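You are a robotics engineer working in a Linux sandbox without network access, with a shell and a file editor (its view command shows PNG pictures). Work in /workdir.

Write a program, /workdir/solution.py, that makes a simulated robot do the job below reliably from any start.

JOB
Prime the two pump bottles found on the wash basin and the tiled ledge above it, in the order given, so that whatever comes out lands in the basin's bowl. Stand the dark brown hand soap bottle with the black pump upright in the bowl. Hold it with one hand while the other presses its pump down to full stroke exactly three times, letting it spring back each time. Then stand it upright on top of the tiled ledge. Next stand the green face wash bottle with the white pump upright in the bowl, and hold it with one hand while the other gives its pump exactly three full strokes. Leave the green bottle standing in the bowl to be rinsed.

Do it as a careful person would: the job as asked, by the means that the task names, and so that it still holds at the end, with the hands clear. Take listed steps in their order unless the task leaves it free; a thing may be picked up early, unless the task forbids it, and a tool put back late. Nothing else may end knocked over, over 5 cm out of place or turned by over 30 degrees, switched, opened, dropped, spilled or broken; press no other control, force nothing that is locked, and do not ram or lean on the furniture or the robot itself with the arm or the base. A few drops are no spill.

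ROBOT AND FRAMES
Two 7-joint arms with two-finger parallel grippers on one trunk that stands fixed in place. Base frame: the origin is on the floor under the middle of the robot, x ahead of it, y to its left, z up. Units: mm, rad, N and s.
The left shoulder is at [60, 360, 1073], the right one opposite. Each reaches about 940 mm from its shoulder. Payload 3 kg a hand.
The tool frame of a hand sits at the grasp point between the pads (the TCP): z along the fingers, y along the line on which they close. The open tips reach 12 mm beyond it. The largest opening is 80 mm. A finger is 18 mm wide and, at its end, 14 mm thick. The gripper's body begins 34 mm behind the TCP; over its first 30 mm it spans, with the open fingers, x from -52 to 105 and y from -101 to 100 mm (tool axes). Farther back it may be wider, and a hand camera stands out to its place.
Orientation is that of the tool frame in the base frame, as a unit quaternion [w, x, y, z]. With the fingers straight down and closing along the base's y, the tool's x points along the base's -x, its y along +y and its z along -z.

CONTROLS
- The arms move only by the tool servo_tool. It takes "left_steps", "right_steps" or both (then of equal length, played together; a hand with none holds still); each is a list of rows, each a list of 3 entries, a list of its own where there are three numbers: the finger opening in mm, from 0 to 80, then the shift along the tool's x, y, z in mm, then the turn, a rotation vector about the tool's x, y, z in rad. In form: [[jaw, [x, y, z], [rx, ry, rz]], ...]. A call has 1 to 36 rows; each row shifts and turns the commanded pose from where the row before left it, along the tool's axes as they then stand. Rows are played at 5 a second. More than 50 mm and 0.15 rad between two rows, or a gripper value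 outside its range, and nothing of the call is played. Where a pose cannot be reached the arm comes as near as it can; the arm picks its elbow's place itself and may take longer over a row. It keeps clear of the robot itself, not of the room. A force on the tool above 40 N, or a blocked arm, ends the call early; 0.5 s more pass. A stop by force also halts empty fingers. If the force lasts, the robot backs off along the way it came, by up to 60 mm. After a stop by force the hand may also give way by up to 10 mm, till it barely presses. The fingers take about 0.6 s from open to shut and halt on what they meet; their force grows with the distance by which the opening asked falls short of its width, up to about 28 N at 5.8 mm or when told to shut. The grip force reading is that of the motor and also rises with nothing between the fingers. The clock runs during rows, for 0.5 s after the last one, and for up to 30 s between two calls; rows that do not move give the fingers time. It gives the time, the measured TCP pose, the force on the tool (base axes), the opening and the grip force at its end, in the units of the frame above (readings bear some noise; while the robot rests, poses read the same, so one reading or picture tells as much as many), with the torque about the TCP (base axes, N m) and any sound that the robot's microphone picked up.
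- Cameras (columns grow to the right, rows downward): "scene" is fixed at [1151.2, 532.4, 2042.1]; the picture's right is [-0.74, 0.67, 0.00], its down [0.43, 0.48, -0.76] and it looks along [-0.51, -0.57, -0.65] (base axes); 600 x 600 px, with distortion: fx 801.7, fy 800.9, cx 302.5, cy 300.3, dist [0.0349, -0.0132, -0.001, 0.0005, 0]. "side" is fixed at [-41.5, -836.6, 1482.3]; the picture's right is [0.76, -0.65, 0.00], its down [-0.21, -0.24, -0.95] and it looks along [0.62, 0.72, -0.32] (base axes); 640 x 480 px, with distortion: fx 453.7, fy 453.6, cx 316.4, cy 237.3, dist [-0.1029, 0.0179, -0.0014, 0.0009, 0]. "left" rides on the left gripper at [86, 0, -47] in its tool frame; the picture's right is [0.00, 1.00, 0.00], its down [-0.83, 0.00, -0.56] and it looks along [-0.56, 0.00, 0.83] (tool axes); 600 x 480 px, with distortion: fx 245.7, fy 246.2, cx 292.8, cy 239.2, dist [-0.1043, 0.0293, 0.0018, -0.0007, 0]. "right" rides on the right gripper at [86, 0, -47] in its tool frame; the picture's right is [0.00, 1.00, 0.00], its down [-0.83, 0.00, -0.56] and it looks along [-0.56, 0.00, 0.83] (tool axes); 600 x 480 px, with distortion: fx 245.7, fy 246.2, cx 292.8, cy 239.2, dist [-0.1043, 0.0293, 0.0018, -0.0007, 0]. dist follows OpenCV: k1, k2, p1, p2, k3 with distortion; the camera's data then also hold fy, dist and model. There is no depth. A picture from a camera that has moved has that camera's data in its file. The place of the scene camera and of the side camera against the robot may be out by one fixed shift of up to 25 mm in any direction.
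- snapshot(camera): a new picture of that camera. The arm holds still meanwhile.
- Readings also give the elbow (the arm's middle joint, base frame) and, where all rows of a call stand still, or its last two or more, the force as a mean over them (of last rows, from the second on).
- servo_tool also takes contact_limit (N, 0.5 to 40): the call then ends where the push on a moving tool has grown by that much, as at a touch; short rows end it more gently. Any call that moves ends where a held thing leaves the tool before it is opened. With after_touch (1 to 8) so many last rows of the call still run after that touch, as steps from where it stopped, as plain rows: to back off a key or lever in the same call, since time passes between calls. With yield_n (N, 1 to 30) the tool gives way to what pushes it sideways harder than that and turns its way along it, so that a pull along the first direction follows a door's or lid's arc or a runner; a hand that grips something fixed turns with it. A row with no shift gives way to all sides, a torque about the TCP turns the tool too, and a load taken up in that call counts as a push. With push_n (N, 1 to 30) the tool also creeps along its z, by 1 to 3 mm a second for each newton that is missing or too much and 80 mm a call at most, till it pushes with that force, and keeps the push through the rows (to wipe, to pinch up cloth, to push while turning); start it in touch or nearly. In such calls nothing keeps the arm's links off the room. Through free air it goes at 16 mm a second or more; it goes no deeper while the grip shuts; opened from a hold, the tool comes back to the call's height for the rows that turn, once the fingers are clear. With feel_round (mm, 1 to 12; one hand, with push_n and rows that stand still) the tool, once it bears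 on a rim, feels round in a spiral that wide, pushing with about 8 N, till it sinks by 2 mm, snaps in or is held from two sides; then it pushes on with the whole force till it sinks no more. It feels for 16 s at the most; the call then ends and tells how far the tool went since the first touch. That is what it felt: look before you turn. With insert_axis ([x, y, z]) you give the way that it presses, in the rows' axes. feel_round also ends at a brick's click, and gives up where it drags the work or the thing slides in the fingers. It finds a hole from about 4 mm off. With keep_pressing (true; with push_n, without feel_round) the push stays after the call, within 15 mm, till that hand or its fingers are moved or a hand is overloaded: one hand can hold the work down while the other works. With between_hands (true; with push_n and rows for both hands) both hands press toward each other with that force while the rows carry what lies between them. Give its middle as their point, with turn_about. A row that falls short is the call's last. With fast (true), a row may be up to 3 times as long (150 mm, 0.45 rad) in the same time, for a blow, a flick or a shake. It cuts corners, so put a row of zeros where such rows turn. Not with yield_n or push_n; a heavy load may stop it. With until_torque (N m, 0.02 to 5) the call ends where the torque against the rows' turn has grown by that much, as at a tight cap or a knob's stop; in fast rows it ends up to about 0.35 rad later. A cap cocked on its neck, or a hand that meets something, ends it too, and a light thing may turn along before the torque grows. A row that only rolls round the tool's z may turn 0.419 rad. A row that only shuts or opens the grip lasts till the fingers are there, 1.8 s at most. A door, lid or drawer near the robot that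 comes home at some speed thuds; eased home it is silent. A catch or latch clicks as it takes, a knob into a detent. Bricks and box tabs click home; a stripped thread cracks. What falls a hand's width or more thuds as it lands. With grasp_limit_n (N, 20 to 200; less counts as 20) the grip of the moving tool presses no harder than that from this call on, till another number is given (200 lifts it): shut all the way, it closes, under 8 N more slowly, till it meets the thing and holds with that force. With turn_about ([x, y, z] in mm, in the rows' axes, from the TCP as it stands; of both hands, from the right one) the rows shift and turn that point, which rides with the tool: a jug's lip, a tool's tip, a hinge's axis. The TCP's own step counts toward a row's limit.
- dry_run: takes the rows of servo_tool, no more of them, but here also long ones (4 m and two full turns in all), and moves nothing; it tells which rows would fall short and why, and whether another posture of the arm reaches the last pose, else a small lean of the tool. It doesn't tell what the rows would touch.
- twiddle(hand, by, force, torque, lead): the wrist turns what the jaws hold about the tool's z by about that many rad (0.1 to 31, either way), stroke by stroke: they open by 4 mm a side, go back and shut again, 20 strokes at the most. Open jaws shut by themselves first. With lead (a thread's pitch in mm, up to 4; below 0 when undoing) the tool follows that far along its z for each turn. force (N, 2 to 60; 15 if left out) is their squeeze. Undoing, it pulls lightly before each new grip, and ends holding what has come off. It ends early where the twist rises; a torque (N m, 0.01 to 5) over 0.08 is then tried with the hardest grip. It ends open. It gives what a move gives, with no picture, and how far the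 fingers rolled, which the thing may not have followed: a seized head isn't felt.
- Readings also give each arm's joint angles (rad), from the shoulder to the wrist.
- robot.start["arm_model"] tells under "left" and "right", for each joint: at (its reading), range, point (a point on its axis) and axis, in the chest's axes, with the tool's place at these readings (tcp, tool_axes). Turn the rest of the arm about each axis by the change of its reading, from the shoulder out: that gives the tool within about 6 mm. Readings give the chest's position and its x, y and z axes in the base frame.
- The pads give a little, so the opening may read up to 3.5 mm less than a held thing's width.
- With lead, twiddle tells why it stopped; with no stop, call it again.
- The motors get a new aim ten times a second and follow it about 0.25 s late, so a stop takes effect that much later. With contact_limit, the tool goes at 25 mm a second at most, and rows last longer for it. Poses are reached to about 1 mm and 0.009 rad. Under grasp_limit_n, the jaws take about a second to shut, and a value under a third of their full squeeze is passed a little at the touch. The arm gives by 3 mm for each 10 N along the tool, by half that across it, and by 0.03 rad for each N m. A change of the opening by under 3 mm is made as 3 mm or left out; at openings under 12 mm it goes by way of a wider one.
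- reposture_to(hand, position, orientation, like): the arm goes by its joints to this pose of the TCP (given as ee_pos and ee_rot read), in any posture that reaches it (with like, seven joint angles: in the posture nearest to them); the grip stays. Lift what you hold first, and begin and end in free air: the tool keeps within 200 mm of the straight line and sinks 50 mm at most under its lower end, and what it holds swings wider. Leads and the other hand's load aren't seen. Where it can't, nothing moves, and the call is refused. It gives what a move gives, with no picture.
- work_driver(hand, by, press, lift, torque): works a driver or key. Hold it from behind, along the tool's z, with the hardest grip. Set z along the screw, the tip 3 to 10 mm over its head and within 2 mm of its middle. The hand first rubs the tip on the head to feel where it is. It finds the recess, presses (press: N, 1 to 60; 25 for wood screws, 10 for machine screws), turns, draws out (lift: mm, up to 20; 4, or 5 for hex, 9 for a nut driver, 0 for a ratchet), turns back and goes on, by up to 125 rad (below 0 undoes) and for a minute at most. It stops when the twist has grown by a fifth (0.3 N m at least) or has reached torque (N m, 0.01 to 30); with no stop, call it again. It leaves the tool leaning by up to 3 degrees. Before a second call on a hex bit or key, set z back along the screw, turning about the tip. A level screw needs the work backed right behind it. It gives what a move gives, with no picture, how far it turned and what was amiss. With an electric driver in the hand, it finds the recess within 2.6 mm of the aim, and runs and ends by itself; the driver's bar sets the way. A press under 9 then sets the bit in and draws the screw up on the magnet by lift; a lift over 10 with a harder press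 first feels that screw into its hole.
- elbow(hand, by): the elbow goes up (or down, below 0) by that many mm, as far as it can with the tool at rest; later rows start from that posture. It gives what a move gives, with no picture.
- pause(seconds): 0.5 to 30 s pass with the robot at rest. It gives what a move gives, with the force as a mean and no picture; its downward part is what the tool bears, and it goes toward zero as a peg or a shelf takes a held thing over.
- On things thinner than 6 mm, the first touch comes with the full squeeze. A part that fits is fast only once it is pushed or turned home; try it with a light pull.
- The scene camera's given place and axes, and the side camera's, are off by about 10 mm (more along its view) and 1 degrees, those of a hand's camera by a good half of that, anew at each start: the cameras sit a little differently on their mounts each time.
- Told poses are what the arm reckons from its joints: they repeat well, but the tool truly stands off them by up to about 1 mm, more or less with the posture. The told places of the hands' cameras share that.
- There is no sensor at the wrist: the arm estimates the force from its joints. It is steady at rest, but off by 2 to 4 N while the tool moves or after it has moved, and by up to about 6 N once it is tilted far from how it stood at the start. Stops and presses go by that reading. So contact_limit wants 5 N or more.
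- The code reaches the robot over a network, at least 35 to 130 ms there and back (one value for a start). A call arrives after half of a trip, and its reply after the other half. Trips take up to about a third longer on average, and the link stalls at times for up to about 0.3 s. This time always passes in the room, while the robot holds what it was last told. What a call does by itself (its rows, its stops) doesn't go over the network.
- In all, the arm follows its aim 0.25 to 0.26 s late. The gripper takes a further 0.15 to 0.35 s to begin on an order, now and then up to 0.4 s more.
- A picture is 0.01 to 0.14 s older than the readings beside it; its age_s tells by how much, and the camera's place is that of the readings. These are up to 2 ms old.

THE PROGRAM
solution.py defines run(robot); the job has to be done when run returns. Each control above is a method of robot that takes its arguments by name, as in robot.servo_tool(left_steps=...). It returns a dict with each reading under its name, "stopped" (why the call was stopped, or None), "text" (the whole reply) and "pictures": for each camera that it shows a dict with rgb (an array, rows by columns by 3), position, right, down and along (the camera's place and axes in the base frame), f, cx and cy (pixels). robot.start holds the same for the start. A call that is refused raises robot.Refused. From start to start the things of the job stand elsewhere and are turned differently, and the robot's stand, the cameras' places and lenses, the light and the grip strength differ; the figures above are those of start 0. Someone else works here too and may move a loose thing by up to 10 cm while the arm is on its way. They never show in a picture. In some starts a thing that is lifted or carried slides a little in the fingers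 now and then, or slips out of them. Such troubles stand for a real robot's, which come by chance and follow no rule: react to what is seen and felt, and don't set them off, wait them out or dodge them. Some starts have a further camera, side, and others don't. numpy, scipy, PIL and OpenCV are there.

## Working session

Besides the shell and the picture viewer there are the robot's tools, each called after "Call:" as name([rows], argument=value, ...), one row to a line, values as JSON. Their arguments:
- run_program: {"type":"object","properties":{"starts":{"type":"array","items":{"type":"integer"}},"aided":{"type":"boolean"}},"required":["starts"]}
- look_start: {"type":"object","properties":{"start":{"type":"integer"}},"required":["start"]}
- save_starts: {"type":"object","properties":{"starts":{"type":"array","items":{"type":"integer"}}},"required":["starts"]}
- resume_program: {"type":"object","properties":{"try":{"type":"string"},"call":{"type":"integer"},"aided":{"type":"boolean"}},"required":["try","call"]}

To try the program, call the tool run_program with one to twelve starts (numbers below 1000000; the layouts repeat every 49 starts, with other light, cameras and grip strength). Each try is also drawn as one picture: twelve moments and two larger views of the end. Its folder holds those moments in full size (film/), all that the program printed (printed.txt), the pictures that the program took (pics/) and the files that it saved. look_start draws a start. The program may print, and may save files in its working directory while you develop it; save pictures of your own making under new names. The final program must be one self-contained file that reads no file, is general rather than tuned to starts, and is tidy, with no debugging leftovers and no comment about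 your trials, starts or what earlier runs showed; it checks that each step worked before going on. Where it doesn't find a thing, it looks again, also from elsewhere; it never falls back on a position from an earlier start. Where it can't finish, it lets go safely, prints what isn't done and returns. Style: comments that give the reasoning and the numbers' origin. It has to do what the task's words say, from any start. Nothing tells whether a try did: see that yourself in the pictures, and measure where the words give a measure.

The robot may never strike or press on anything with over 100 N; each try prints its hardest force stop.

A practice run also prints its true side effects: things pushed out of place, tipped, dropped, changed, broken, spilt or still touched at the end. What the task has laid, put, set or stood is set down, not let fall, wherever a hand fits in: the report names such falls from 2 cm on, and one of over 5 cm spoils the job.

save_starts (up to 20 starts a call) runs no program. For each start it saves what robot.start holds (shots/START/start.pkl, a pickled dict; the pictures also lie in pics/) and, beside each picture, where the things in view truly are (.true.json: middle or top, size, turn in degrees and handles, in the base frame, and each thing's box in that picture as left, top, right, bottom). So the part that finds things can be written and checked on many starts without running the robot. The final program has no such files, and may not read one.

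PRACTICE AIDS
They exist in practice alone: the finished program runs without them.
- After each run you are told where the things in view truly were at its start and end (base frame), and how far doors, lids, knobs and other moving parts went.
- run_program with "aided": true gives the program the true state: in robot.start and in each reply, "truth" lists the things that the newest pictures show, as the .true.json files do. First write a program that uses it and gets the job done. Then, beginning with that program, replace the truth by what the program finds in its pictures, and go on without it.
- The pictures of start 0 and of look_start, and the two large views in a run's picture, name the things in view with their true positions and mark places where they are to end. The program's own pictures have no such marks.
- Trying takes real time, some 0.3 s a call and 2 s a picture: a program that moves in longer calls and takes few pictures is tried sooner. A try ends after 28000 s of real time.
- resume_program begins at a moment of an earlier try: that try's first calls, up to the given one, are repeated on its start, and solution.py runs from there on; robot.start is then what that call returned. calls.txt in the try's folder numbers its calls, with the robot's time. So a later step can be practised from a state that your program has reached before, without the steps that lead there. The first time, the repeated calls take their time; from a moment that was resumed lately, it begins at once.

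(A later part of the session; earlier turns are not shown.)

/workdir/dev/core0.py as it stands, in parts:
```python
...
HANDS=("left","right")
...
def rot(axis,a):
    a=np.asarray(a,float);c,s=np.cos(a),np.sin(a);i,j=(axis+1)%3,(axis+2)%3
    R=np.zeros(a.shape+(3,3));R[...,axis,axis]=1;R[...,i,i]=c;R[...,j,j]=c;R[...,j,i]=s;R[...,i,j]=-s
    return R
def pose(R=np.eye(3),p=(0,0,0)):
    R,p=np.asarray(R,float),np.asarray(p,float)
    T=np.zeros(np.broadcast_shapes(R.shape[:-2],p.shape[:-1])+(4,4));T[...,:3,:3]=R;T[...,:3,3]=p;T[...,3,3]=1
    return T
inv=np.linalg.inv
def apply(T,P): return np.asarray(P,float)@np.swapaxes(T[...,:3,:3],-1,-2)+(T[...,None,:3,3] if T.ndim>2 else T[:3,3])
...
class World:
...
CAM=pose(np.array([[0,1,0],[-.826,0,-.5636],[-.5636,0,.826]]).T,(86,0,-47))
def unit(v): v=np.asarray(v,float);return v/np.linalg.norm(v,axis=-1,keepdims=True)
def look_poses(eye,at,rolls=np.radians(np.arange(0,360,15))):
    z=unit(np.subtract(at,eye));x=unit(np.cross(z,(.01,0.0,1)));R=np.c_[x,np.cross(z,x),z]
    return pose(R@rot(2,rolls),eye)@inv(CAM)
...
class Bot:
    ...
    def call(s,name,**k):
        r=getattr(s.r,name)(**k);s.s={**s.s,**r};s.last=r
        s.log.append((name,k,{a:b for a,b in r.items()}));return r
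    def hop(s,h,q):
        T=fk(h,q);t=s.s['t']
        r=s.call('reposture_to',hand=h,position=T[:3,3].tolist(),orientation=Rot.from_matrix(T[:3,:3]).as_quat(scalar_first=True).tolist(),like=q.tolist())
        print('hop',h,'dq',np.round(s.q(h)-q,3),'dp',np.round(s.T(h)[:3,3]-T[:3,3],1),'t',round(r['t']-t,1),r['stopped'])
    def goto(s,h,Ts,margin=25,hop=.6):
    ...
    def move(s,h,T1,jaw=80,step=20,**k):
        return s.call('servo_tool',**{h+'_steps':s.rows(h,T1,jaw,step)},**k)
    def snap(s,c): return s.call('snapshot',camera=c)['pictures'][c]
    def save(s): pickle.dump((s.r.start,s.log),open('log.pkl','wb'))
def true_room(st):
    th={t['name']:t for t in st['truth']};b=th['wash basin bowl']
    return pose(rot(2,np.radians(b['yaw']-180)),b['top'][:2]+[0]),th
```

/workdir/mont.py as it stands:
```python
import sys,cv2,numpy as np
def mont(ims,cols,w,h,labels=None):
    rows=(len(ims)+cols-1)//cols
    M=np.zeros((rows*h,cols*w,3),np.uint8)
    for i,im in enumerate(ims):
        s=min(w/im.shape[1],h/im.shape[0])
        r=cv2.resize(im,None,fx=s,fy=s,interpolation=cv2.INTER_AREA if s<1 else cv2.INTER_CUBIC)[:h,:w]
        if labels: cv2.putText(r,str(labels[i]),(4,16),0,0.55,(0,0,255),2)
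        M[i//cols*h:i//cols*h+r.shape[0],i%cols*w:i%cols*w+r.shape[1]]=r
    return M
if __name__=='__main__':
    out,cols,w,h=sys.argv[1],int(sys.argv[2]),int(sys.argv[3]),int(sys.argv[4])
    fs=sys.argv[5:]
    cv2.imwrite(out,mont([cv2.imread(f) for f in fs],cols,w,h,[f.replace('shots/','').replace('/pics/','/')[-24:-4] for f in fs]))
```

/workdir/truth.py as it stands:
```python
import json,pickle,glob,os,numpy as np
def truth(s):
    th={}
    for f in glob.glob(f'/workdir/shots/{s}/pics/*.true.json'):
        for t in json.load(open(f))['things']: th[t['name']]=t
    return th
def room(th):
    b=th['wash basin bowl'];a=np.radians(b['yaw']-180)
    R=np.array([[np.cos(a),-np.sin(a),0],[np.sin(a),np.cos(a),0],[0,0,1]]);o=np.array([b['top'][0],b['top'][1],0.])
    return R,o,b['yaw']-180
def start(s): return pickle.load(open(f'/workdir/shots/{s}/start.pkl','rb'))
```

```bash
cd /workdir; ls -R runs/004_start48 | head -60; cut -c1-250 runs/004_start48/printed.txt | head -90; cat runs/004_start48/calls.txt | cut -c1-200 | head -8
```

```text
runs/004_start48:
calls.txt
film
film.png
log.pkl
pics
printed.txt
solution.py

runs/004_start48/film:
00_0s.png
01_5s.png
02_5s.png
03_10s.png
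04_10s.png
05_16s.png
06_16s.png
07_22s.png
08_22s.png
09_27s.png
10_27s.png
11_27s.png

runs/004_start48/pics:
000_left.json
000_left.png
000_right.json
000_right.png
000_scene.json
000_scene.png
000_side.json
000_side.png
004_right.json
004_right.png
list
hop right dq [-0.016  0.003  0.013 -0.007  0.002  0.007  0.002] dp [-0.1 -0.   0.5] t 1.5 None
hop right dq [-0.028  0.002  0.024 -0.001  0.006  0.002 -0.006] dp [ 0.2  0.1 -0.3] t 1.4 None
hop right dq [-0.039 -0.004  0.033  0.005  0.013 -0.006 -0.011] dp [ 0.1 -0.3  0. ] t 1.4 None
taken ['stopped', 'text', 'taken', 'truth', 'pictures']
[ 0.546 -0.337  0.117  2.224 -0.007  1.065  0.258]
t: 5.2
left_ee_pos: [306.3, 137.0, 1515.0]
left_ee_rot: [0.0, 0.001, 1.0, 0.0]
left_wrist_force: [0.7, -1.1, -0.9]
left_mean force: [0.66, -1.05, -0.87]
left_wrist_torque: [0.13, 0.02, 0.02]
left_opening: 80.0
left_grasp_force: 0.0
left_joint angles: [0.454, -0.195, 0.201, 1.005, 0.054, 2.328, 0.686]
left_elbow: [69.2, 337.0, 1399.0]
right_ee_pos: [445.9, -58.3, 1170.1]
right_ee_rot: [0.094, -0.2, 0.975, 0.021]
right_wrist_force: [0.8, 2.7, 2.3]
right_mean force: [0.82, 2.78, 2.2]
right_wrist_torque: [-0.37, 0.26, -0.06]
right_opening: 80.0
right_grasp_force: 0.1
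right_joint angles: [0.546, -0.337, 0.117, 2.222, -0.007, 1.066, 0.26]
right_elbow: [32.2, -365.8, 1398.1]
right joints allow a turn about the tool's z of: [1.92, -4.712]
chest position: [-0.2, -0.1, 1073.0]
chest axes: [[1.0, 0.0, 0.0], [0.0, 1.0, 0.0], [0.0, 0.0, 1.0]] []
[ 0.546 -0.335  0.117  2.222 -0.007  1.066  0.26 ] 7.7
[ 0.546 -0.335  0.117  2.222 -0.007  1.066  0.26 ] 10.3
[ 0.545 -0.344  0.119  2.154 -0.005  1.141  0.257] 12.3 [445.8, -58.0, 1199.7]
[ 0.543 -0.339  0.122  2.225 -0.005  1.065  0.258] 14.0 [445.3, -58.5, 1169.8]
[ 0.541 -0.346  0.122  2.155 -0.003  1.143  0.255] 15.8 [444.9, -58.4, 1199.8]
[ 0.576 -0.335  0.093  2.224 -0.017  1.065  0.269] 17.8 [445.5, -57.8, 1169.6]
t: 20.0
left_ee_pos: [306.3, 137.2, 1515.0]
left_ee_rot: [0.0, 0.001, 1.0, 0.0]
left_wrist_force: [-0.1, -0.6, 0.0]
left_wrist_torque: [0.09, -0.01, 0.0]
left_opening: 80.0
left_grasp_force: 0.1
left_joint angles: [0.452, -0.195, 0.201, 1.005, 0.054, 2.328, 0.686]
left_elbow: [69.2, 337.0, 1399.0]
right_ee_pos: [445.7, -57.9, 1170.1]
right_ee_rot: [0.092, -0.2, 0.975, 0.022]
right_wrist_force: [1.5, 0.9, 1.9]
right_wrist_torque: [-0.18, 0.26, -0.04]
right_opening: 80.0
right_grasp_force: 0.0
right_joint angles: [-0.581, -0.728, 0.991, 2.18, 0.646, 1.258, -0.234]
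right_elbow: [-50.0, -204.9, 1339.2]
chest position: [-0.2, -0.0, 1073.0]
chest axes: [[1.0, 0.0, 0.0], [0.0, 1.0, -0.0001], [0.0, 0.0001, 1.0]]
[-0.578 -0.716  0.955  2.114  0.611  1.319 -0.215] 21.7 [445.5, -58.4, 1200.4]
[-0.578 -0.726  0.99   2.182  0.642  1.255 -0.23 ] 23.5 [445.8, -58.4, 1170.4]
[-0.576 -0.714  0.955  2.115  0.609  1.316 -0.213] 25.2 [445.8, -58.1, 1199.7]
[-0.574 -0.724  0.988  2.183  0.641  1.253 -0.229] 27.0 [445.2, -58.2, 1169.8]
{'stopped': None, 'text': 'right hand would fall short: row 2 (row 2: the arm is stretched; short by 575.0 mm and 0.0 rad; no clear posture reaches the last pose from here)', 'right hand would fall short': 'row 2 (row 2: the arm is stretched; short b
1 1.5 s reposture_to
2 2.9 s reposture_to
3 4.3 s reposture_to
4 4.4 s snapshot
5 5.2 s servo_tool
6 7.7 s servo_tool
7 10.3 s servo_tool
8 12.3 s servo_tool
```

View /workdir/runs/004_start48/film.png

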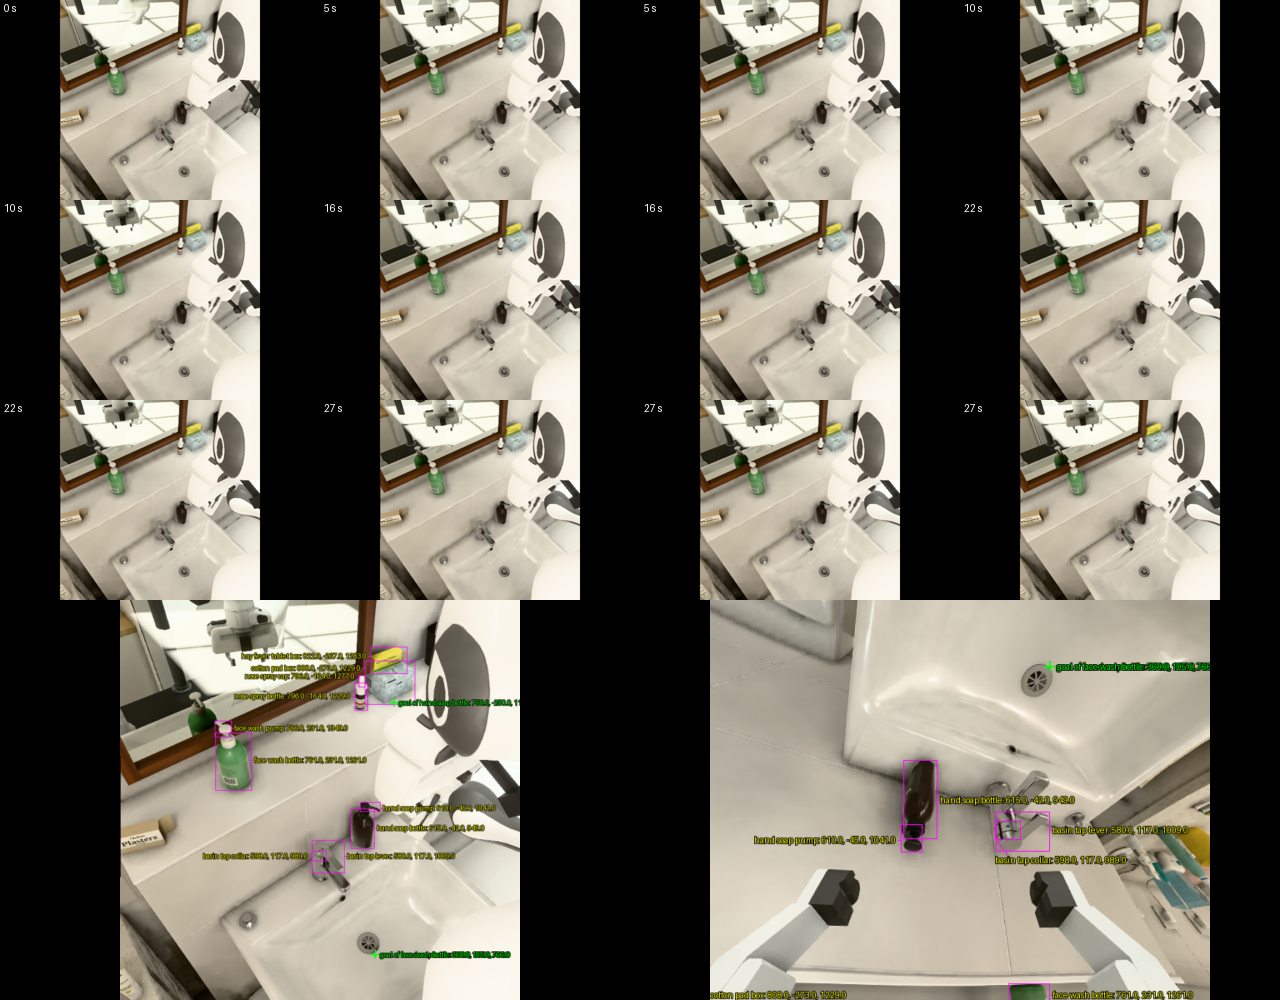

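```bash
cd /workdir; cat > dev/exp2.py <<'E'
def run(robot):
    np.set_printoptions(precision=2,suppress=True,linewidth=200)
    b=Bot(robot)
    T,th=true_room(robot.start);ex=[];C={}
    for n in('hand soap bottle','face wash bottle'):
        c=C[n]=apply(inv(T),th[n]['centre']);ex.append((c[0]-40,c[0]+40,c[1]-40,c[1]+40,c[2]-70,c[2]+100))
    b.w=World(T,ex);W=lambda *p:apply(T,p);home={h:b.T(h) for h in HANDS}
    def look(h,eye,at,rolls=None):
        Ts=look_poses(W(*eye),W(*at)) if rolls is None else look_poses(W(*eye),W(*at),np.radians(rolls))
        try:
            if b.goto(h,Ts,margin=15,hop=1.0): b.snap(h);print('pic',len(b.log),h,eye)
        except robot.Refused as e: print('refused',e)
    try:
        h='right';s=C['hand soap bottle']
        b.goto('left',pose(p=(-30,200,-50))@home['left'])
        for eye,rolls in(((0,-200,1200),[0]),((0,-150,1200),[90,-90]),((0,-100,1250),[180]),((50,-147,1040),None),((100,-147,1010),None),((100,-260,1020),None),((150,-330,1020),None),((90,-50,1100),None),((170,-150,1200),None)):
            look(h,eye,s+[0,0,50],rolls)
        for eye in((110,-190,1000),(0,-100,1020),(0,100,1050)): look(h,eye,(190,12,960))
        for jaw in(40,0):
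            b.call('servo_tool',right_steps=[[jaw,[0,0,0],[0,0,0]]]*4);b.snap(h)
        # bowl floor
        down=lambda yaw:rot(2,yaw)@np.diag([-1.,1,-1])
        for yaw,pts in((0,[(0,0),(30,0),(-30,0),(-60,0),(-90,0),(-120,0),(-30,-40),(-30,40),(30,-60),(60,-70)]),(np.pi/2,[(-10,-80),(-10,-110),(-10,-140),(-10,-170),(-10,-200),(-10,80),(-10,130)])):
            b.goto(h,T@pose(down(yaw),(0,-20,1000)))
            b.move(h,T@pose(down(yaw),(0,-20,840)),0)
            for u,v in pts:
                b.move(h,T@pose(down(yaw),(u,v,835)),0,contact_limit=8)
                r=b.move(h,T@pose(down(yaw),(u,v,770)),0,step=3,contact_limit=6)
                print('probe',u,v,apply(inv(T),r[h+'_ee_pos'])-[0,0,12],r[h+'_wrist_force'],r['stopped'])
                b.move(h,T@pose(down(yaw),(u,v,835)),0)
            b.move(h,T@pose(down(yaw),(0,-20,860)),0);b.move(h,T@pose(down(yaw),(0,-20,1000)),80)
        b.goto(h,pose(down(0),(420,-120,1150)))
        h='left'
        for eye,at in(((420,150,1190),(420,-120,1200)),((420,100,1150),(420,-120,1190)),((450,60,1100),(420,-120,1190)),((270,50,1150),(420,-120,1190))):
            look(h,apply(inv(T),eye),apply(inv(T),at))
        b.goto('right',pose(p=(-30,-200,-50))@home['right'])
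        g=C['face wash bottle']
        for eye,rolls in(((150,126,1450),[0]),((150,100,1450),[90,-90]),((150,50,1450),[180]),((230,126,1330),None),((260,126,1300),None),((260,0,1330),None),((300,126,1480),None)):
            look(h,eye,g+[0,0,45],rolls)
        look(h,(100,250,1400),(400,400,1300));look(h,(100,-100,1400),(400,-300,1250));look(h,(50,100,1150),(0,0,780))
    finally: b.save()
E
sed -i "s/^        print('hop',h,/        if r['stopped'] or np.abs(s.q(h)-q).max()>.1: print('hop',h,/" dev/core0.py
cat dev/core0.py dev/exp2.py > solution.py
```

```text
(no output)
```

Call:
run_program(starts=[48], aided=true)

```text
start 48: the program ran to its end; ended at 254 s after 147 calls; force stops 0; side effects: none; picture: runs/005_start48/film.png
truly, at the start (base frame, mm): hand soap bottle middle [615.0, -42.0, 949.0], turned 8.0 degrees; wash basin bowl top [360.0, 105.0, 766.0], turned 180.0 degrees; hand soap pump middle [610.0, -45.0, 1041.0], slid to -0.0 (shut 0.0, open 11.0); tiled ledge top [750.0, -250.0, 1195.0], turned 180.0 degrees; face wash bottle middle [761.0, 231.0, 1261.0], turned 95.0 degrees; face wash pump middle [766.0, 231.0, 1349.0], slid to -0.0 (shut 0.0, open 11.0)
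truly, at the end (base frame, mm): hand soap bottle middle [615.0, -42.0, 949.0], turned 8.0 degrees; wash basin bowl top [360.0, 105.0, 766.0], turned 180.0 degrees; hand soap pump middle [610.0, -45.0, 1041.0], slid to -0.0 (shut 0.0, open 11.0); tiled ledge top [750.0, -250.0, 1195.0], turned 180.0 degrees; face wash bottle middle [761.0, 231.0, 1261.0], turned 95.0 degrees; face wash pump middle [766.0, 231.0, 1349.0], slid to -0.0 (shut 0.0, open 11.0); basin tap lever middle [580.0, 117.0, 1009.0], turned to -0.0 degrees (shut 0.0, open 24.0); basin tap collar middle [598.0, 117.0, 989.0], turned to 0.0 degrees (shut -45.0, open 45.0); basin plug middle [600.0, 350.0, 893.0], turned 180.0 degrees; empty plaster box middle [721.0, 458.0, 1222.0], turned -110.0 degrees
truly, parts that move: hand soap pump slides from 0 (shut) to 11 (open) mm: -0 at the start, -0 to -0 on the way, -0 at the end; face wash pump slides from 0 (shut) to 11 (open) mm: -0 at the start, -0 to -0 on the way, -0 at the end; basin tap lever turns from 0 (shut) to 24 (open) degrees: -0 at the start, -0 to -0 on the way, -0 at the end; basin tap collar turns from -45 (shut) to 45 (open) degrees: 0 at the start, 0 to 0 on the way, 0 at the end; full flush key slides from 0 (shut) to 5 (open) mm: -0 at the start, -0 to -0 on the way, -0 at the end
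anded pose now lies on the row's line, as far along as the tool got
probe 60 -70 [ 60.1 -70.4 766.9] [1.3, 1.8, 2.9] stopped in row 22 (right hand): the force on the tool changed by as much as was asked; the commanded pose now lies on the row's line, as far along as the tool got
no path 4.928498393146214
probe -10 -80 [ -9.9 -80.2 766.6] [1.7, 1.3, 1.1] stopped in row 21 (right hand): the force on the tool changed by as much as was asked; the commanded pose now lies on the row's line, as far along as the tool got
probe -10 -110 [  -9.6 -110.   766.9] [-0.2, 1.4, 1.4] stopped in row 21 (right hand): the force on the tool changed by as much as was asked; the commanded pose now lies on the row's line, as far along as the tool got
probe -10 -140 [ -10.  -139.5  766.8] [2.1, 0.5, 0.7] stopped in row 21 (right hand): the force on the tool changed by as much as was asked; the commanded pose now lies on the row's line, as far along as the tool got
probe -10 -170 [ -10.3 -169.   804.2] [0.1, 2.2, 0.8] stopped in row 8 (right hand): the force on the tool changed by as much as was asked; the commanded pose now lies on the row's line, as far along as the tool got
probe -10 -200 [  -9.9 -200.1  816.9] [2.0, 0.7, 1.8] stopped in row 4 (right hand): the force on the tool changed by as much as was asked; the commanded pose now lies on the row's line, as far along as the tool got
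probe -10 80 [ -9.7  80.3 766.9] [0.3, 1.5, 2.2] stopped in row 21 (right hand): the force on the tool changed by as much as was asked; the commanded pose now lies on the row's line, as far along as the tool got
probe -10 130 [-10.4 130.1 766.9] [-0.7, 1.2, 0.4] stopped in row 21 (right hand): the force on the tool changed by as much as was asked; the commanded pose now lies on the row's line, as far along as the tool got
pic 109 left [  60.   45. 1190.]
pic 111 left [  60.   -5. 1150.]
pic 113 left [  90.  -45. 1100.]
pic 119 left [ -90.  -55. 1150.]
pic 127 left (150, 126, 1450)
hop left dq [-0.12  0.05  0.06 -0.    0.04 -0.07  0.02] dp [-0.2  0.2 -0.3] t 1.5 None
hop left dq [-0.11  0.03  0.08  0.01  0.03 -0.04 -0.01] dp [-0.  -0.6 -0.6] t 1.4 None
pic 130 left (150, 100, 1450)
pic 133 left (150, 50, 1450)
pic 135 left (230, 126, 1330)
no path -0.3311482735662139
pic 137 left (260, 0, 1330)
pic 139 left (300, 126, 1480)
hop left dq [-0.15  0.09  0.02  0.01  0.13 -0.11 -0.07] dp [ 0.2  0.1 -0.3] t 1.6 None
pic 142 left (100, 250, 1400)
pic 145 left (100, -100, 1400)
pic 147 left (50, 100, 1150)
```

```bash
cd /workdir; R=runs/005_start48; cut -c1-90 $R/printed.txt | head -32; ls $R/pics/*.png | grep -v 000_ | xargs -n1 basename | tr '\n' ' '; python3 mont.py view/a.png 4 450 360 $(ls $R/pics/*right.png | grep -v 000_)
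```

```text
hop right dq [ 1.05 -0.04 -0.72 -0.04 -0.29  0.24  0.17] dp [ 0.7  0.1 -0. ] t 2.4 None
pic 5 right (0, -200, 1200)
pic 8 right (0, -150, 1200)
pic 10 right (0, -100, 1250)
pic 13 right (50, -147, 1040)
no path 9.701599238223025
pic 15 right (100, -260, 1020)
pic 17 right (150, -330, 1020)
pic 20 right (90, -50, 1100)
pic 24 right (170, -150, 1200)
pic 27 right (110, -190, 1000)
pic 33 right (0, -100, 1020)
pic 38 right (0, 100, 1050)
probe 0 0 [  1.   -0.9 767.2] [0.9, 0.1, 0.9] stopped in row 21 (right hand): the force on
probe 30 0 [ 30.4   0.3 767. ] [0.2, 2.4, 2.8] stopped in row 22 (right hand): the force o
probe -30 0 [-30.7  -0.1 766.8] [1.1, 1.8, 1.9] stopped in row 21 (right hand): the force 
probe -60 0 [-59.1   0.2 783.4] [0.6, 1.4, -1.4] stopped in row 15 (right hand): the force
probe -90 0 [-89.6   0.  819. ] [0.4, 1.7, 0.7] stopped in row 3 (right hand): the force o
probe -120 0 [-120.5    0.2  794.4] [2.5, 1.5, 0.7] stopped in row 12 (right hand): the fo
probe -30 -40 [-30.2 -39.5 767. ] [0.9, 1.6, 1.7] stopped in row 20 (right hand): the forc
probe -30 40 [-29.2  40.5 766.9] [1.5, 0.7, 2.0] stopped in row 22 (right hand): the force
probe 30 -60 [ 30.7 -60.3 767.2] [1.5, 1.1, 1.1] stopped in row 20 (right hand): the force
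probe 60 -70 [ 60.1 -70.4 766.9] [1.3, 1.8, 2.9] stopped in row 22 (right hand): the force
no path 4.928498393146214
probe -10 -80 [ -9.9 -80.2 766.6] [1.7, 1.3, 1.1] stopped in row 21 (right hand): the forc
probe -10 -110 [  -9.6 -110.   766.9] [-0.2, 1.4, 1.4] stopped in row 21 (right hand): the
probe -10 -140 [ -10.  -139.5  766.8] [2.1, 0.5, 0.7] stopped in row 21 (right hand): the 
probe -10 -170 [ -10.3 -169.   804.2] [0.1, 2.2, 0.8] stopped in row 8 (right hand): the f
probe -10 -200 [  -9.9 -200.1  816.9] [2.0, 0.7, 1.8] stopped in row 4 (right hand): the f
probe -10 80 [ -9.7  80.3 766.9] [0.3, 1.5, 2.2] stopped in row 21 (right hand): the force
probe -10 130 [-10.4 130.1 766.9] [-0.7, 1.2, 0.4] stopped in row 21 (right hand): the for
pic 109 left [  60.   45. 1190.]
006_right.png 010_right.png 012_right.png 016_right.png 018_right.png 020_right.png 024_right.png 029_right.png 033_right.png 040_right.png 045_right.png 048_right.png 050_right.png 136_left.png 138_left.png 140_left.png 146_left.png 155_left.png 159_left.png 162_left.png 164_left.png 166_left.png 168_left.png 172_left.png 175_left.png 177_left.png 
```

View /workdir/view/a.png

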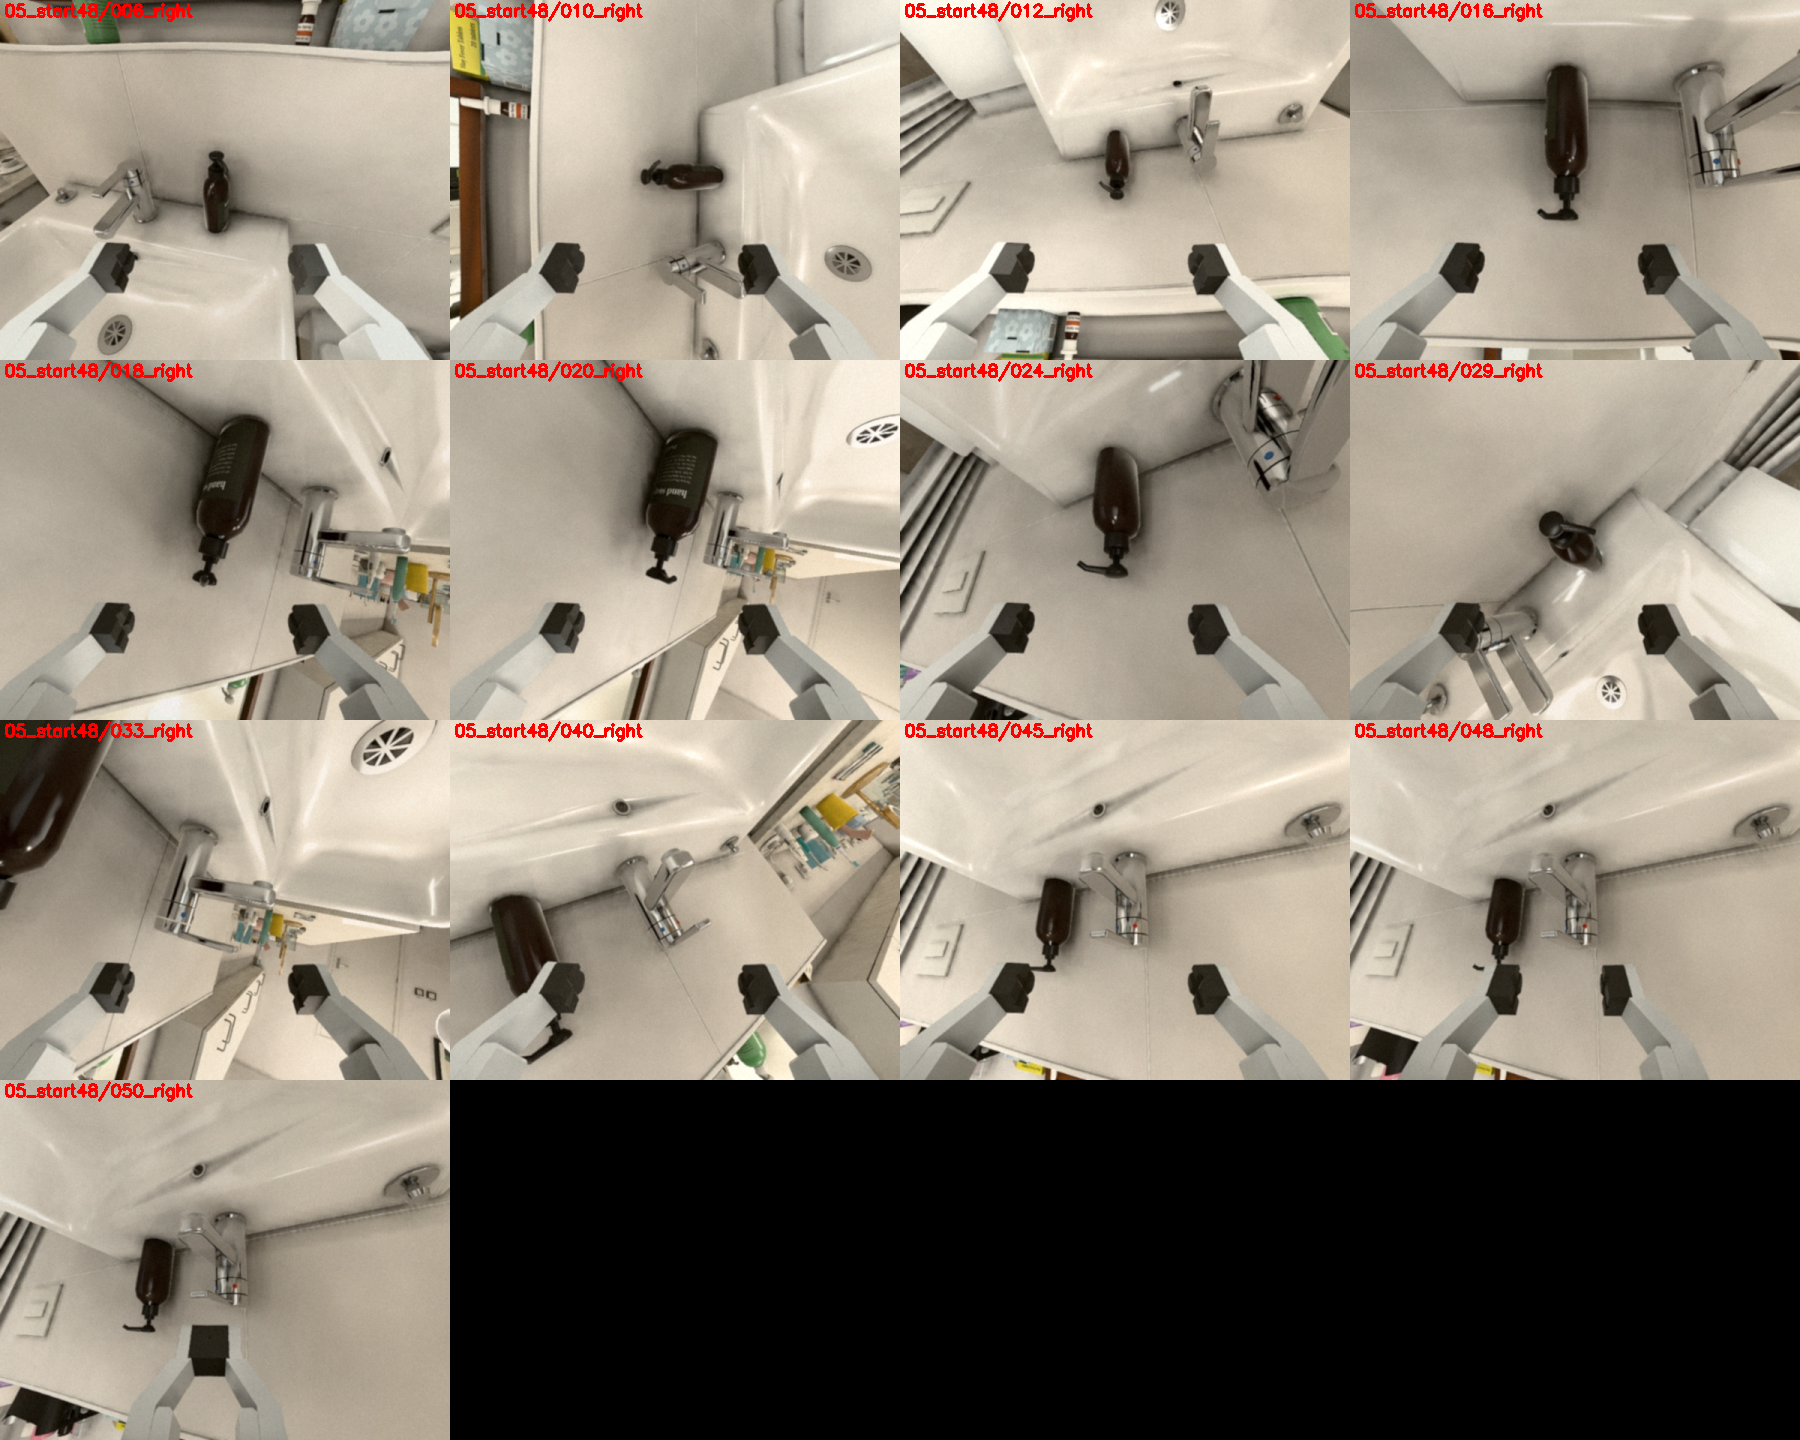

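```bash
cd /workdir; R=runs/005_start48; python3 mont.py view/a.png 4 450 360 $(ls $R/pics/*left.png | grep -v 000_ | grep -v 146_)
```

```text
(no output)
```

View /workdir/view/a.png

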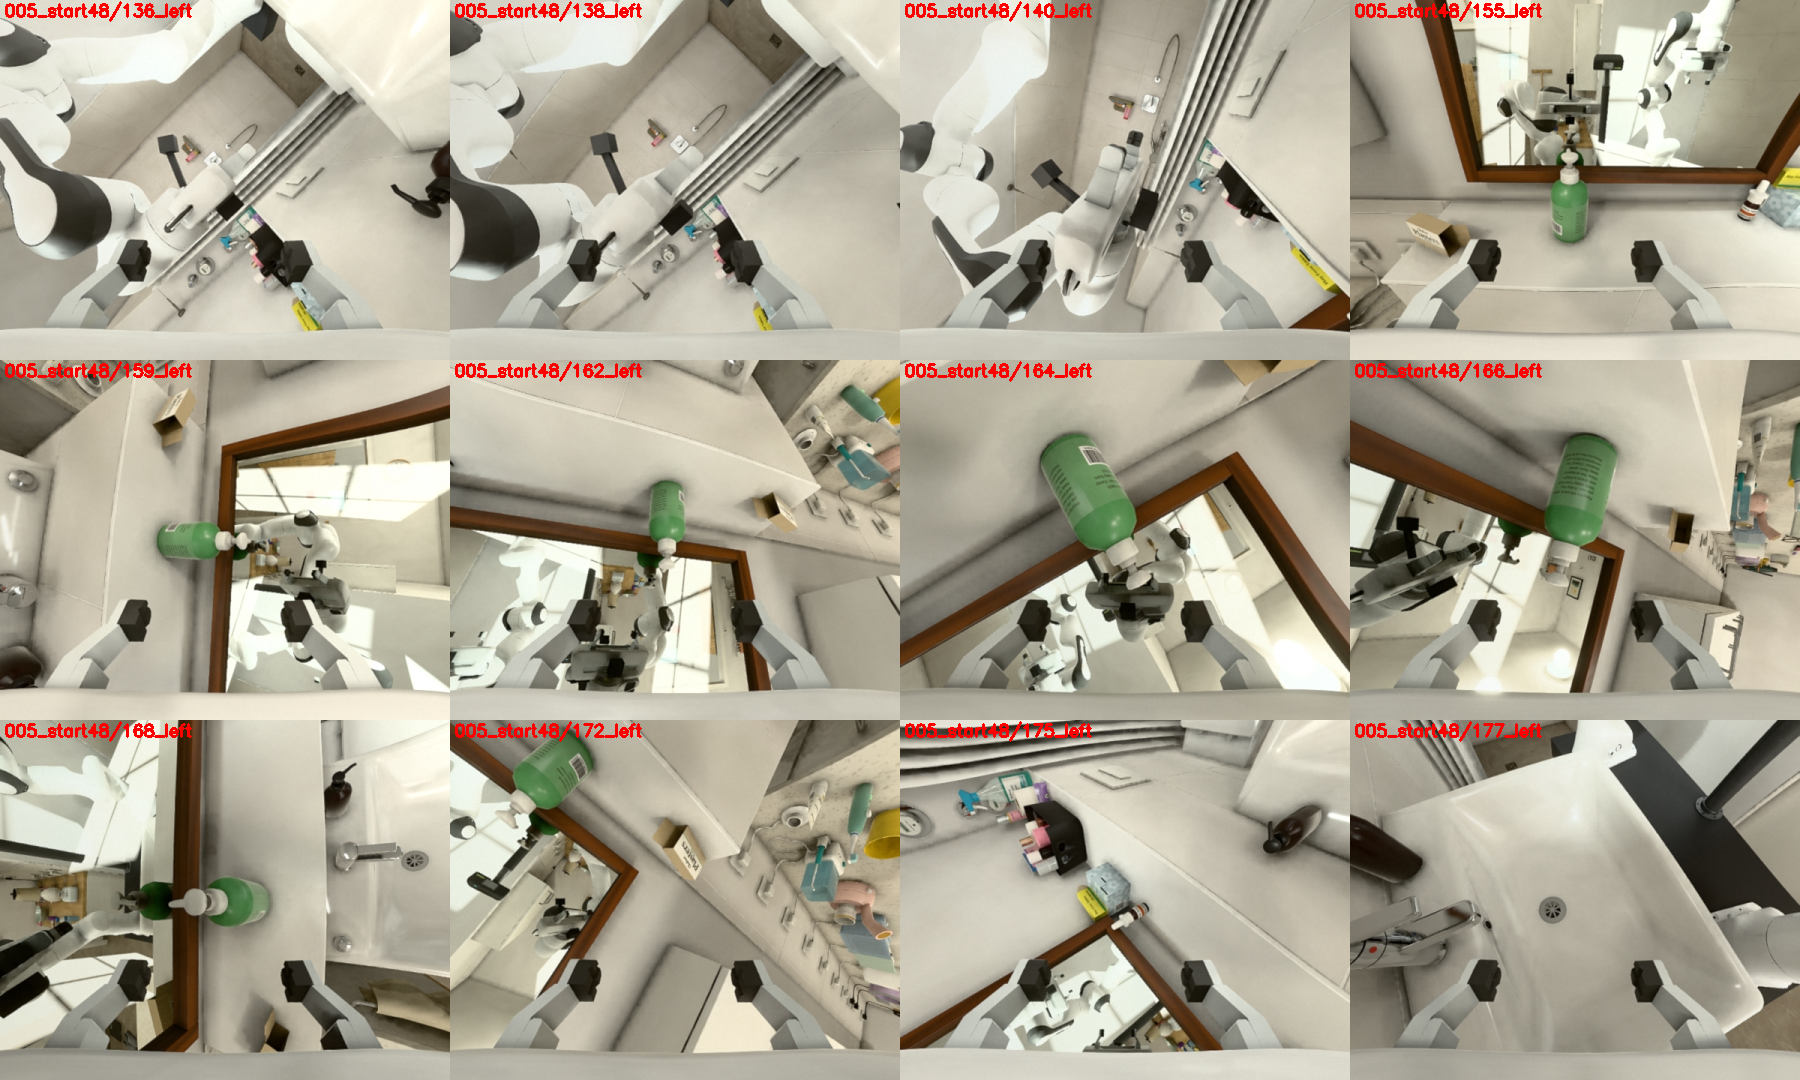

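```bash
cd /workdir; cat > dev/padstat.py <<'E'
import sys;sys.path[:0]=['/workdir','/workdir/dev']
from truth import *;from core0 import *;from kin import project
from mont import mont
np.set_printoptions(precision=2,suppress=True,linewidth=200)
ims=[];lab=[];rel=[]
for s in list(range(52))+[98,147]:
    st=start(s)
    for h in HANDS:
        p=st['pictures'][h];T=pose(Rot.from_quat(st[h+'_ee_rot'],scalar_first=True).as_matrix(),st[h+'_ee_pos'])
        C=inv(T)@pose(np.c_[p['right'],p['down'],p['along']],p['position'])
        rel.append(np.r_[C[:3,3],np.degrees(Rot.from_matrix(inv(CAM[:3,:3])@C[:3,:3]).as_rotvec()),p['f'],p['cx'],p['cy'],p['dist'][0],p['rgb'].shape[:2]])
        if s<8:
            ims.append(np.ascontiguousarray(p['rgb'][290:410,90:510,::-1]));lab.append(f'{s}{h}')
rel=np.array(rel);print(rel.mean(0),rel.std(0),rel.min(0),rel.max(0),sep='\n')
cv2.imwrite('view/a.png',mont(ims,4,420,120,lab))
im=cv2.imread('runs/005_start48/pics/012_right.png');a=cv2.resize(im[300:420,110:230],None,fx=5,fy=5,interpolation=cv2.INTER_CUBIC)
im=cv2.imread('runs/005_start48/pics/140_left.png');b=cv2.resize(im[160:400,130:370],None,fx=2.5,fy=2.5,interpolation=cv2.INTER_CUBIC)
im=cv2.imread('runs/005_start48/pics/050_right.png');c=cv2.resize(im[310:430,220:340],None,fx=5,fy=5,interpolation=cv2.INTER_CUBIC)
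g=lambda a:(255*(a/255)**.6).astype('u1')
top=np.hstack([g(a),b,g(c)])[:,:1680];cv2.imwrite('view/a.png',np.vstack([top,cv2.imread('view/a.png')]))
E
python3 dev/padstat.py
```

```text
[ 85.87  -0.06 -47.14   0.09  -0.01   0.01 245.7  292.8  239.2   -0.1  480.   600.  ]
[0.89 0.58 0.61 0.06 0.05 0.06 0.   0.   0.   0.   0.   0.  ]
[ 82.3   -1.23 -48.    -0.05  -0.14  -0.13 245.7  292.8  239.2   -0.1  480.   600.  ]
[ 88.7    1.5  -43.     0.24   0.12   0.13 245.7  292.8  239.2   -0.1  480.   600.  ]
```

View /workdir/view/a.png

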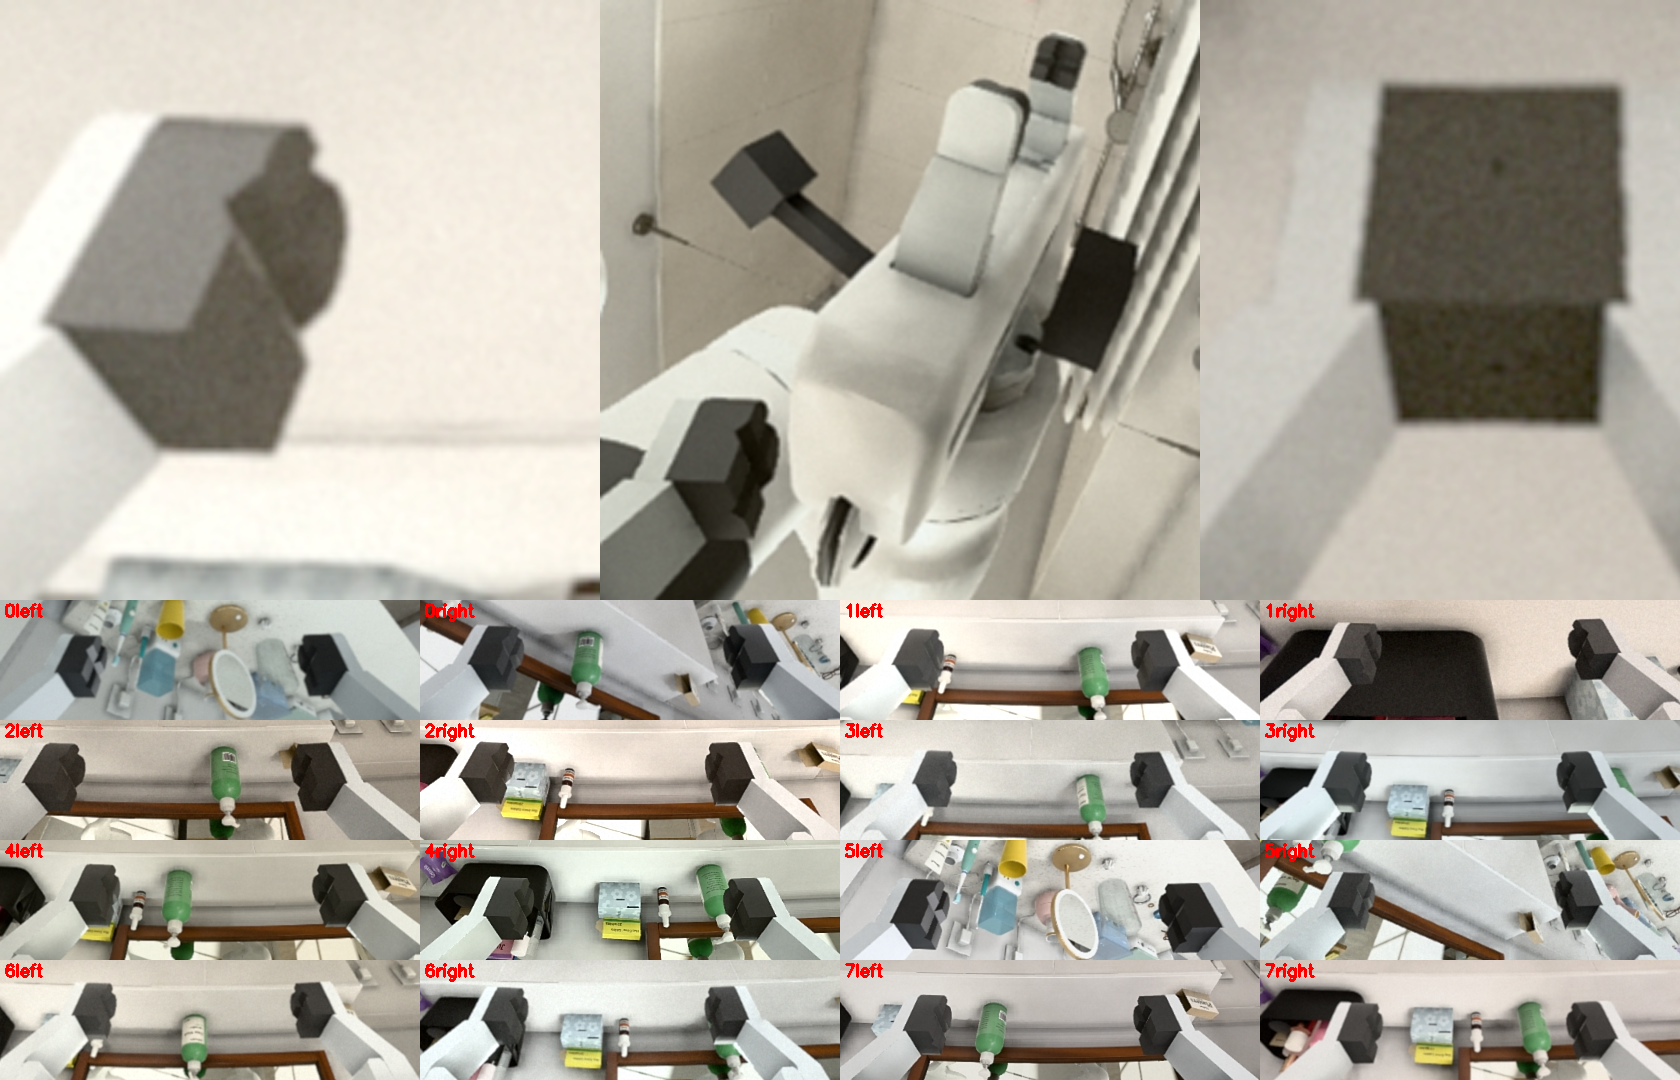

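```bash
cd /workdir; cat > dev/ba.py <<'E'
import sys;sys.path[:0]=['/workdir','/workdir/dev']
from core0 import *
np.set_printoptions(precision=2,suppress=True,linewidth=200)
def tool(st,h): return pose(Rot.from_quat(st[h+'_ee_rot'],scalar_first=True).as_matrix(),st[h+'_ee_pos'])
def campose(p):
    u,_,vt=np.linalg.svd(np.c_[p['right'],p['down'],p['along']]);return pose(u@vt,p['position'])
def views(run,h):
    st,log=pickle.load(open(run+'/log.pkl','rb'));cur=dict(st);out=[(st['pictures'][h],dict(cur))]
    for name,k,r in log:
        cur.update(r)
        if h in r.get('pictures',{}): out.append((r['pictures'][h],dict(cur)))
    return out
def K(p): return np.array([[p['f'],0,p['cx']],[0,p['fy'],p['cy']],[0,0,1]])
def rays(p,uv):
    x=cv2.undistortPointsIter(np.asarray(uv,'f8').reshape(-1,1,2),K(p),p['dist'],None,None,(3,50,1e-9)).reshape(-1,2);return unit(np.c_[x,np.ones(len(x))])
def delta(x): return pose(Rot.from_rotvec(np.radians(x[3:6])).as_matrix(),x[:3])
def pads(p):
    g=cv2.GaussianBlur(p['rgb'].astype('f4').mean(2),(0,0),.7);out=[]
    for x0,x1 in((90,260),(330,510)):
        r=g[280:430,x0:x1];m=(r<(np.percentile(r,4)+np.percentile(r,60))/2+8).astype('u1');m=cv2.morphologyEx(m,cv2.MORPH_OPEN,np.ones((7,7)))
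        n,l,s,c=cv2.connectedComponentsWithStats(m);i=1+np.argmax(s[1:,4]);out.append(list(c[i]+[x0,280])+[s[i,4]])
    return np.array(out)
def ba(V,show=True):
    sift=cv2.SIFT_create(contrastThreshold=.02);F=[]
    for p,st in V:
        g=cv2.resize(cv2.cvtColor(p['rgb'],cv2.COLOR_RGB2GRAY),None,fx=2,fy=2,interpolation=cv2.INTER_CUBIC);m=np.full(g.shape,255,'u1');m[600:]=0;m[600:800,480:700]=255
        k,d=sift.detectAndCompute(g,m);F.append((rays(p,(np.array([a.pt for a in k])+.5)/2-.5-.125),d,campose(p)))
    M=[]
    for i in range(len(F)):
        for j in range(i):
            if np.linalg.norm(F[i][2][:3,3]-F[j][2][:3,3])<15: continue
            for a,b in cv2.BFMatcher().knnMatch(F[i][1],F[j][1],k=2):
                if a.distance<.7*b.distance: M.append((F[i][0][a.queryIdx],F[j][0][a.trainIdx],F[i][2],F[j][2]))
    A,B,TA,TB=[np.array(x) for x in zip(*M)]
    def res(x):
        Ta,Tb=TA@delta(x),TB@delta(x);a=np.einsum('nij,nj->ni',Ta[:,:3,:3],A);b=np.einsum('nij,nj->ni',Tb[:,:3,:3],B);t=unit(Tb[:,:3,3]-Ta[:,:3,3])
        return 245*(np.cross(a,b)*t).sum(1)/np.sqrt((np.cross(t,a)**2).sum(1)+(np.cross(t,b)**2).sum(1))
    x=np.zeros(6)
    for sc in(5,2,.7,.4): x=least_squares(res,x,loss='cauchy',f_scale=sc).x
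    r=res(x);ok=np.abs(r)<1.2
    J=least_squares(lambda x:res(x)[ok],x).jac
    if show:print(len(M),ok.sum(),r[ok].std(),x,np.sqrt(np.diag(inv(J.T@J)))*r[ok].std())
    return x
if __name__=='__main__':
  for h in HANDS:
    V=views('runs/005_start48',h)
    print(np.array([(inv(tool(st,h))@campose(p))[:3,3] for p,st in V]).T)
    x=ba(V);C=CAM@delta(x)
    P=np.array([pads(p) for p,st in V[:11]]);P=np.median(P,0);print(P)
    d=rays(V[0][0],P[:,:2])@C[:3,:3].T
    for y in(43,44,45,46): print(y,C[:3,3]+d*((np.array([-y,y])-C[1,3])/d[:,1])[:,None])
    np.save(f'dev/x48{h}.npy',x)
E
python3 dev/ba.py
```

```text
[[ 84.4   85.02  85.13  86.02  84.49  85.    84.04  85.32  85.38  86.54  84.93  85.37  84.43  85.12]
 [ -0.37   1.17   1.41   1.46   1.1    0.46   0.32  -0.64  -0.58  -1.41  -1.01  -0.71   0.33  -1.62]
 [-46.8  -47.09 -47.62 -47.43 -47.12 -45.63 -46.36 -46.34 -46.73 -46.22 -46.07 -46.3  -46.23 -47.16]]
2231 694 0.4086935465892886 [ 1.49 -1.33 -8.53  0.17  0.21 -0.27] [0.07 0.08 0.32 0.01 0.01 0.02]
[[ 180.19  346.26 2652.  ]
 [ 393.95  347.56 3349.  ]]
43 [[  3.16 -43.     1.15]
 [  2.19  43.     1.56]]
44 [[  1.17 -44.     2.37]
 [  0.03  44.     2.88]]
45 [[ -0.83 -45.     3.59]
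 [ -2.14  45.     4.2 ]]
46 [[ -2.82 -46.     4.82]
 [ -4.3   46.     5.52]]
[[ 85.7   85.96  86.1   85.43  84.9   85.41  85.14  85.43  86.09  85.89  85.23  85.51  85.28  85.28]
 [  0.1    0.42  -0.72  -0.13   0.03  -0.36  -0.67   0.25  -0.27  -0.64  -0.02   0.11   0.06   0.06]
 [-47.6  -46.56 -47.25 -47.23 -47.3  -47.15 -47.07 -47.33 -47.29 -47.32 -47.15 -47.63 -47.51 -47.51]]
965 314 0.4977125999672974 [ 3.38  1.23  9.45 -0.54  0.41 -0.61] [0.14 0.18 0.33 0.03 0.02 0.03]
[[ 151.01  355.65 2912.  ]
 [ 409.37  358.24 2770.  ]]
43 [[  2.7  -43.     1.95]
 [  3.46  43.     1.55]]
44 [[  1.05 -44.     2.85]
 [  1.53  44.     2.59]]
45 [[ -0.61 -45.     3.76]
 [ -0.39  45.     3.64]]
46 [[ -2.27 -46.     4.66]
 [ -2.31  46.     4.68]]
```

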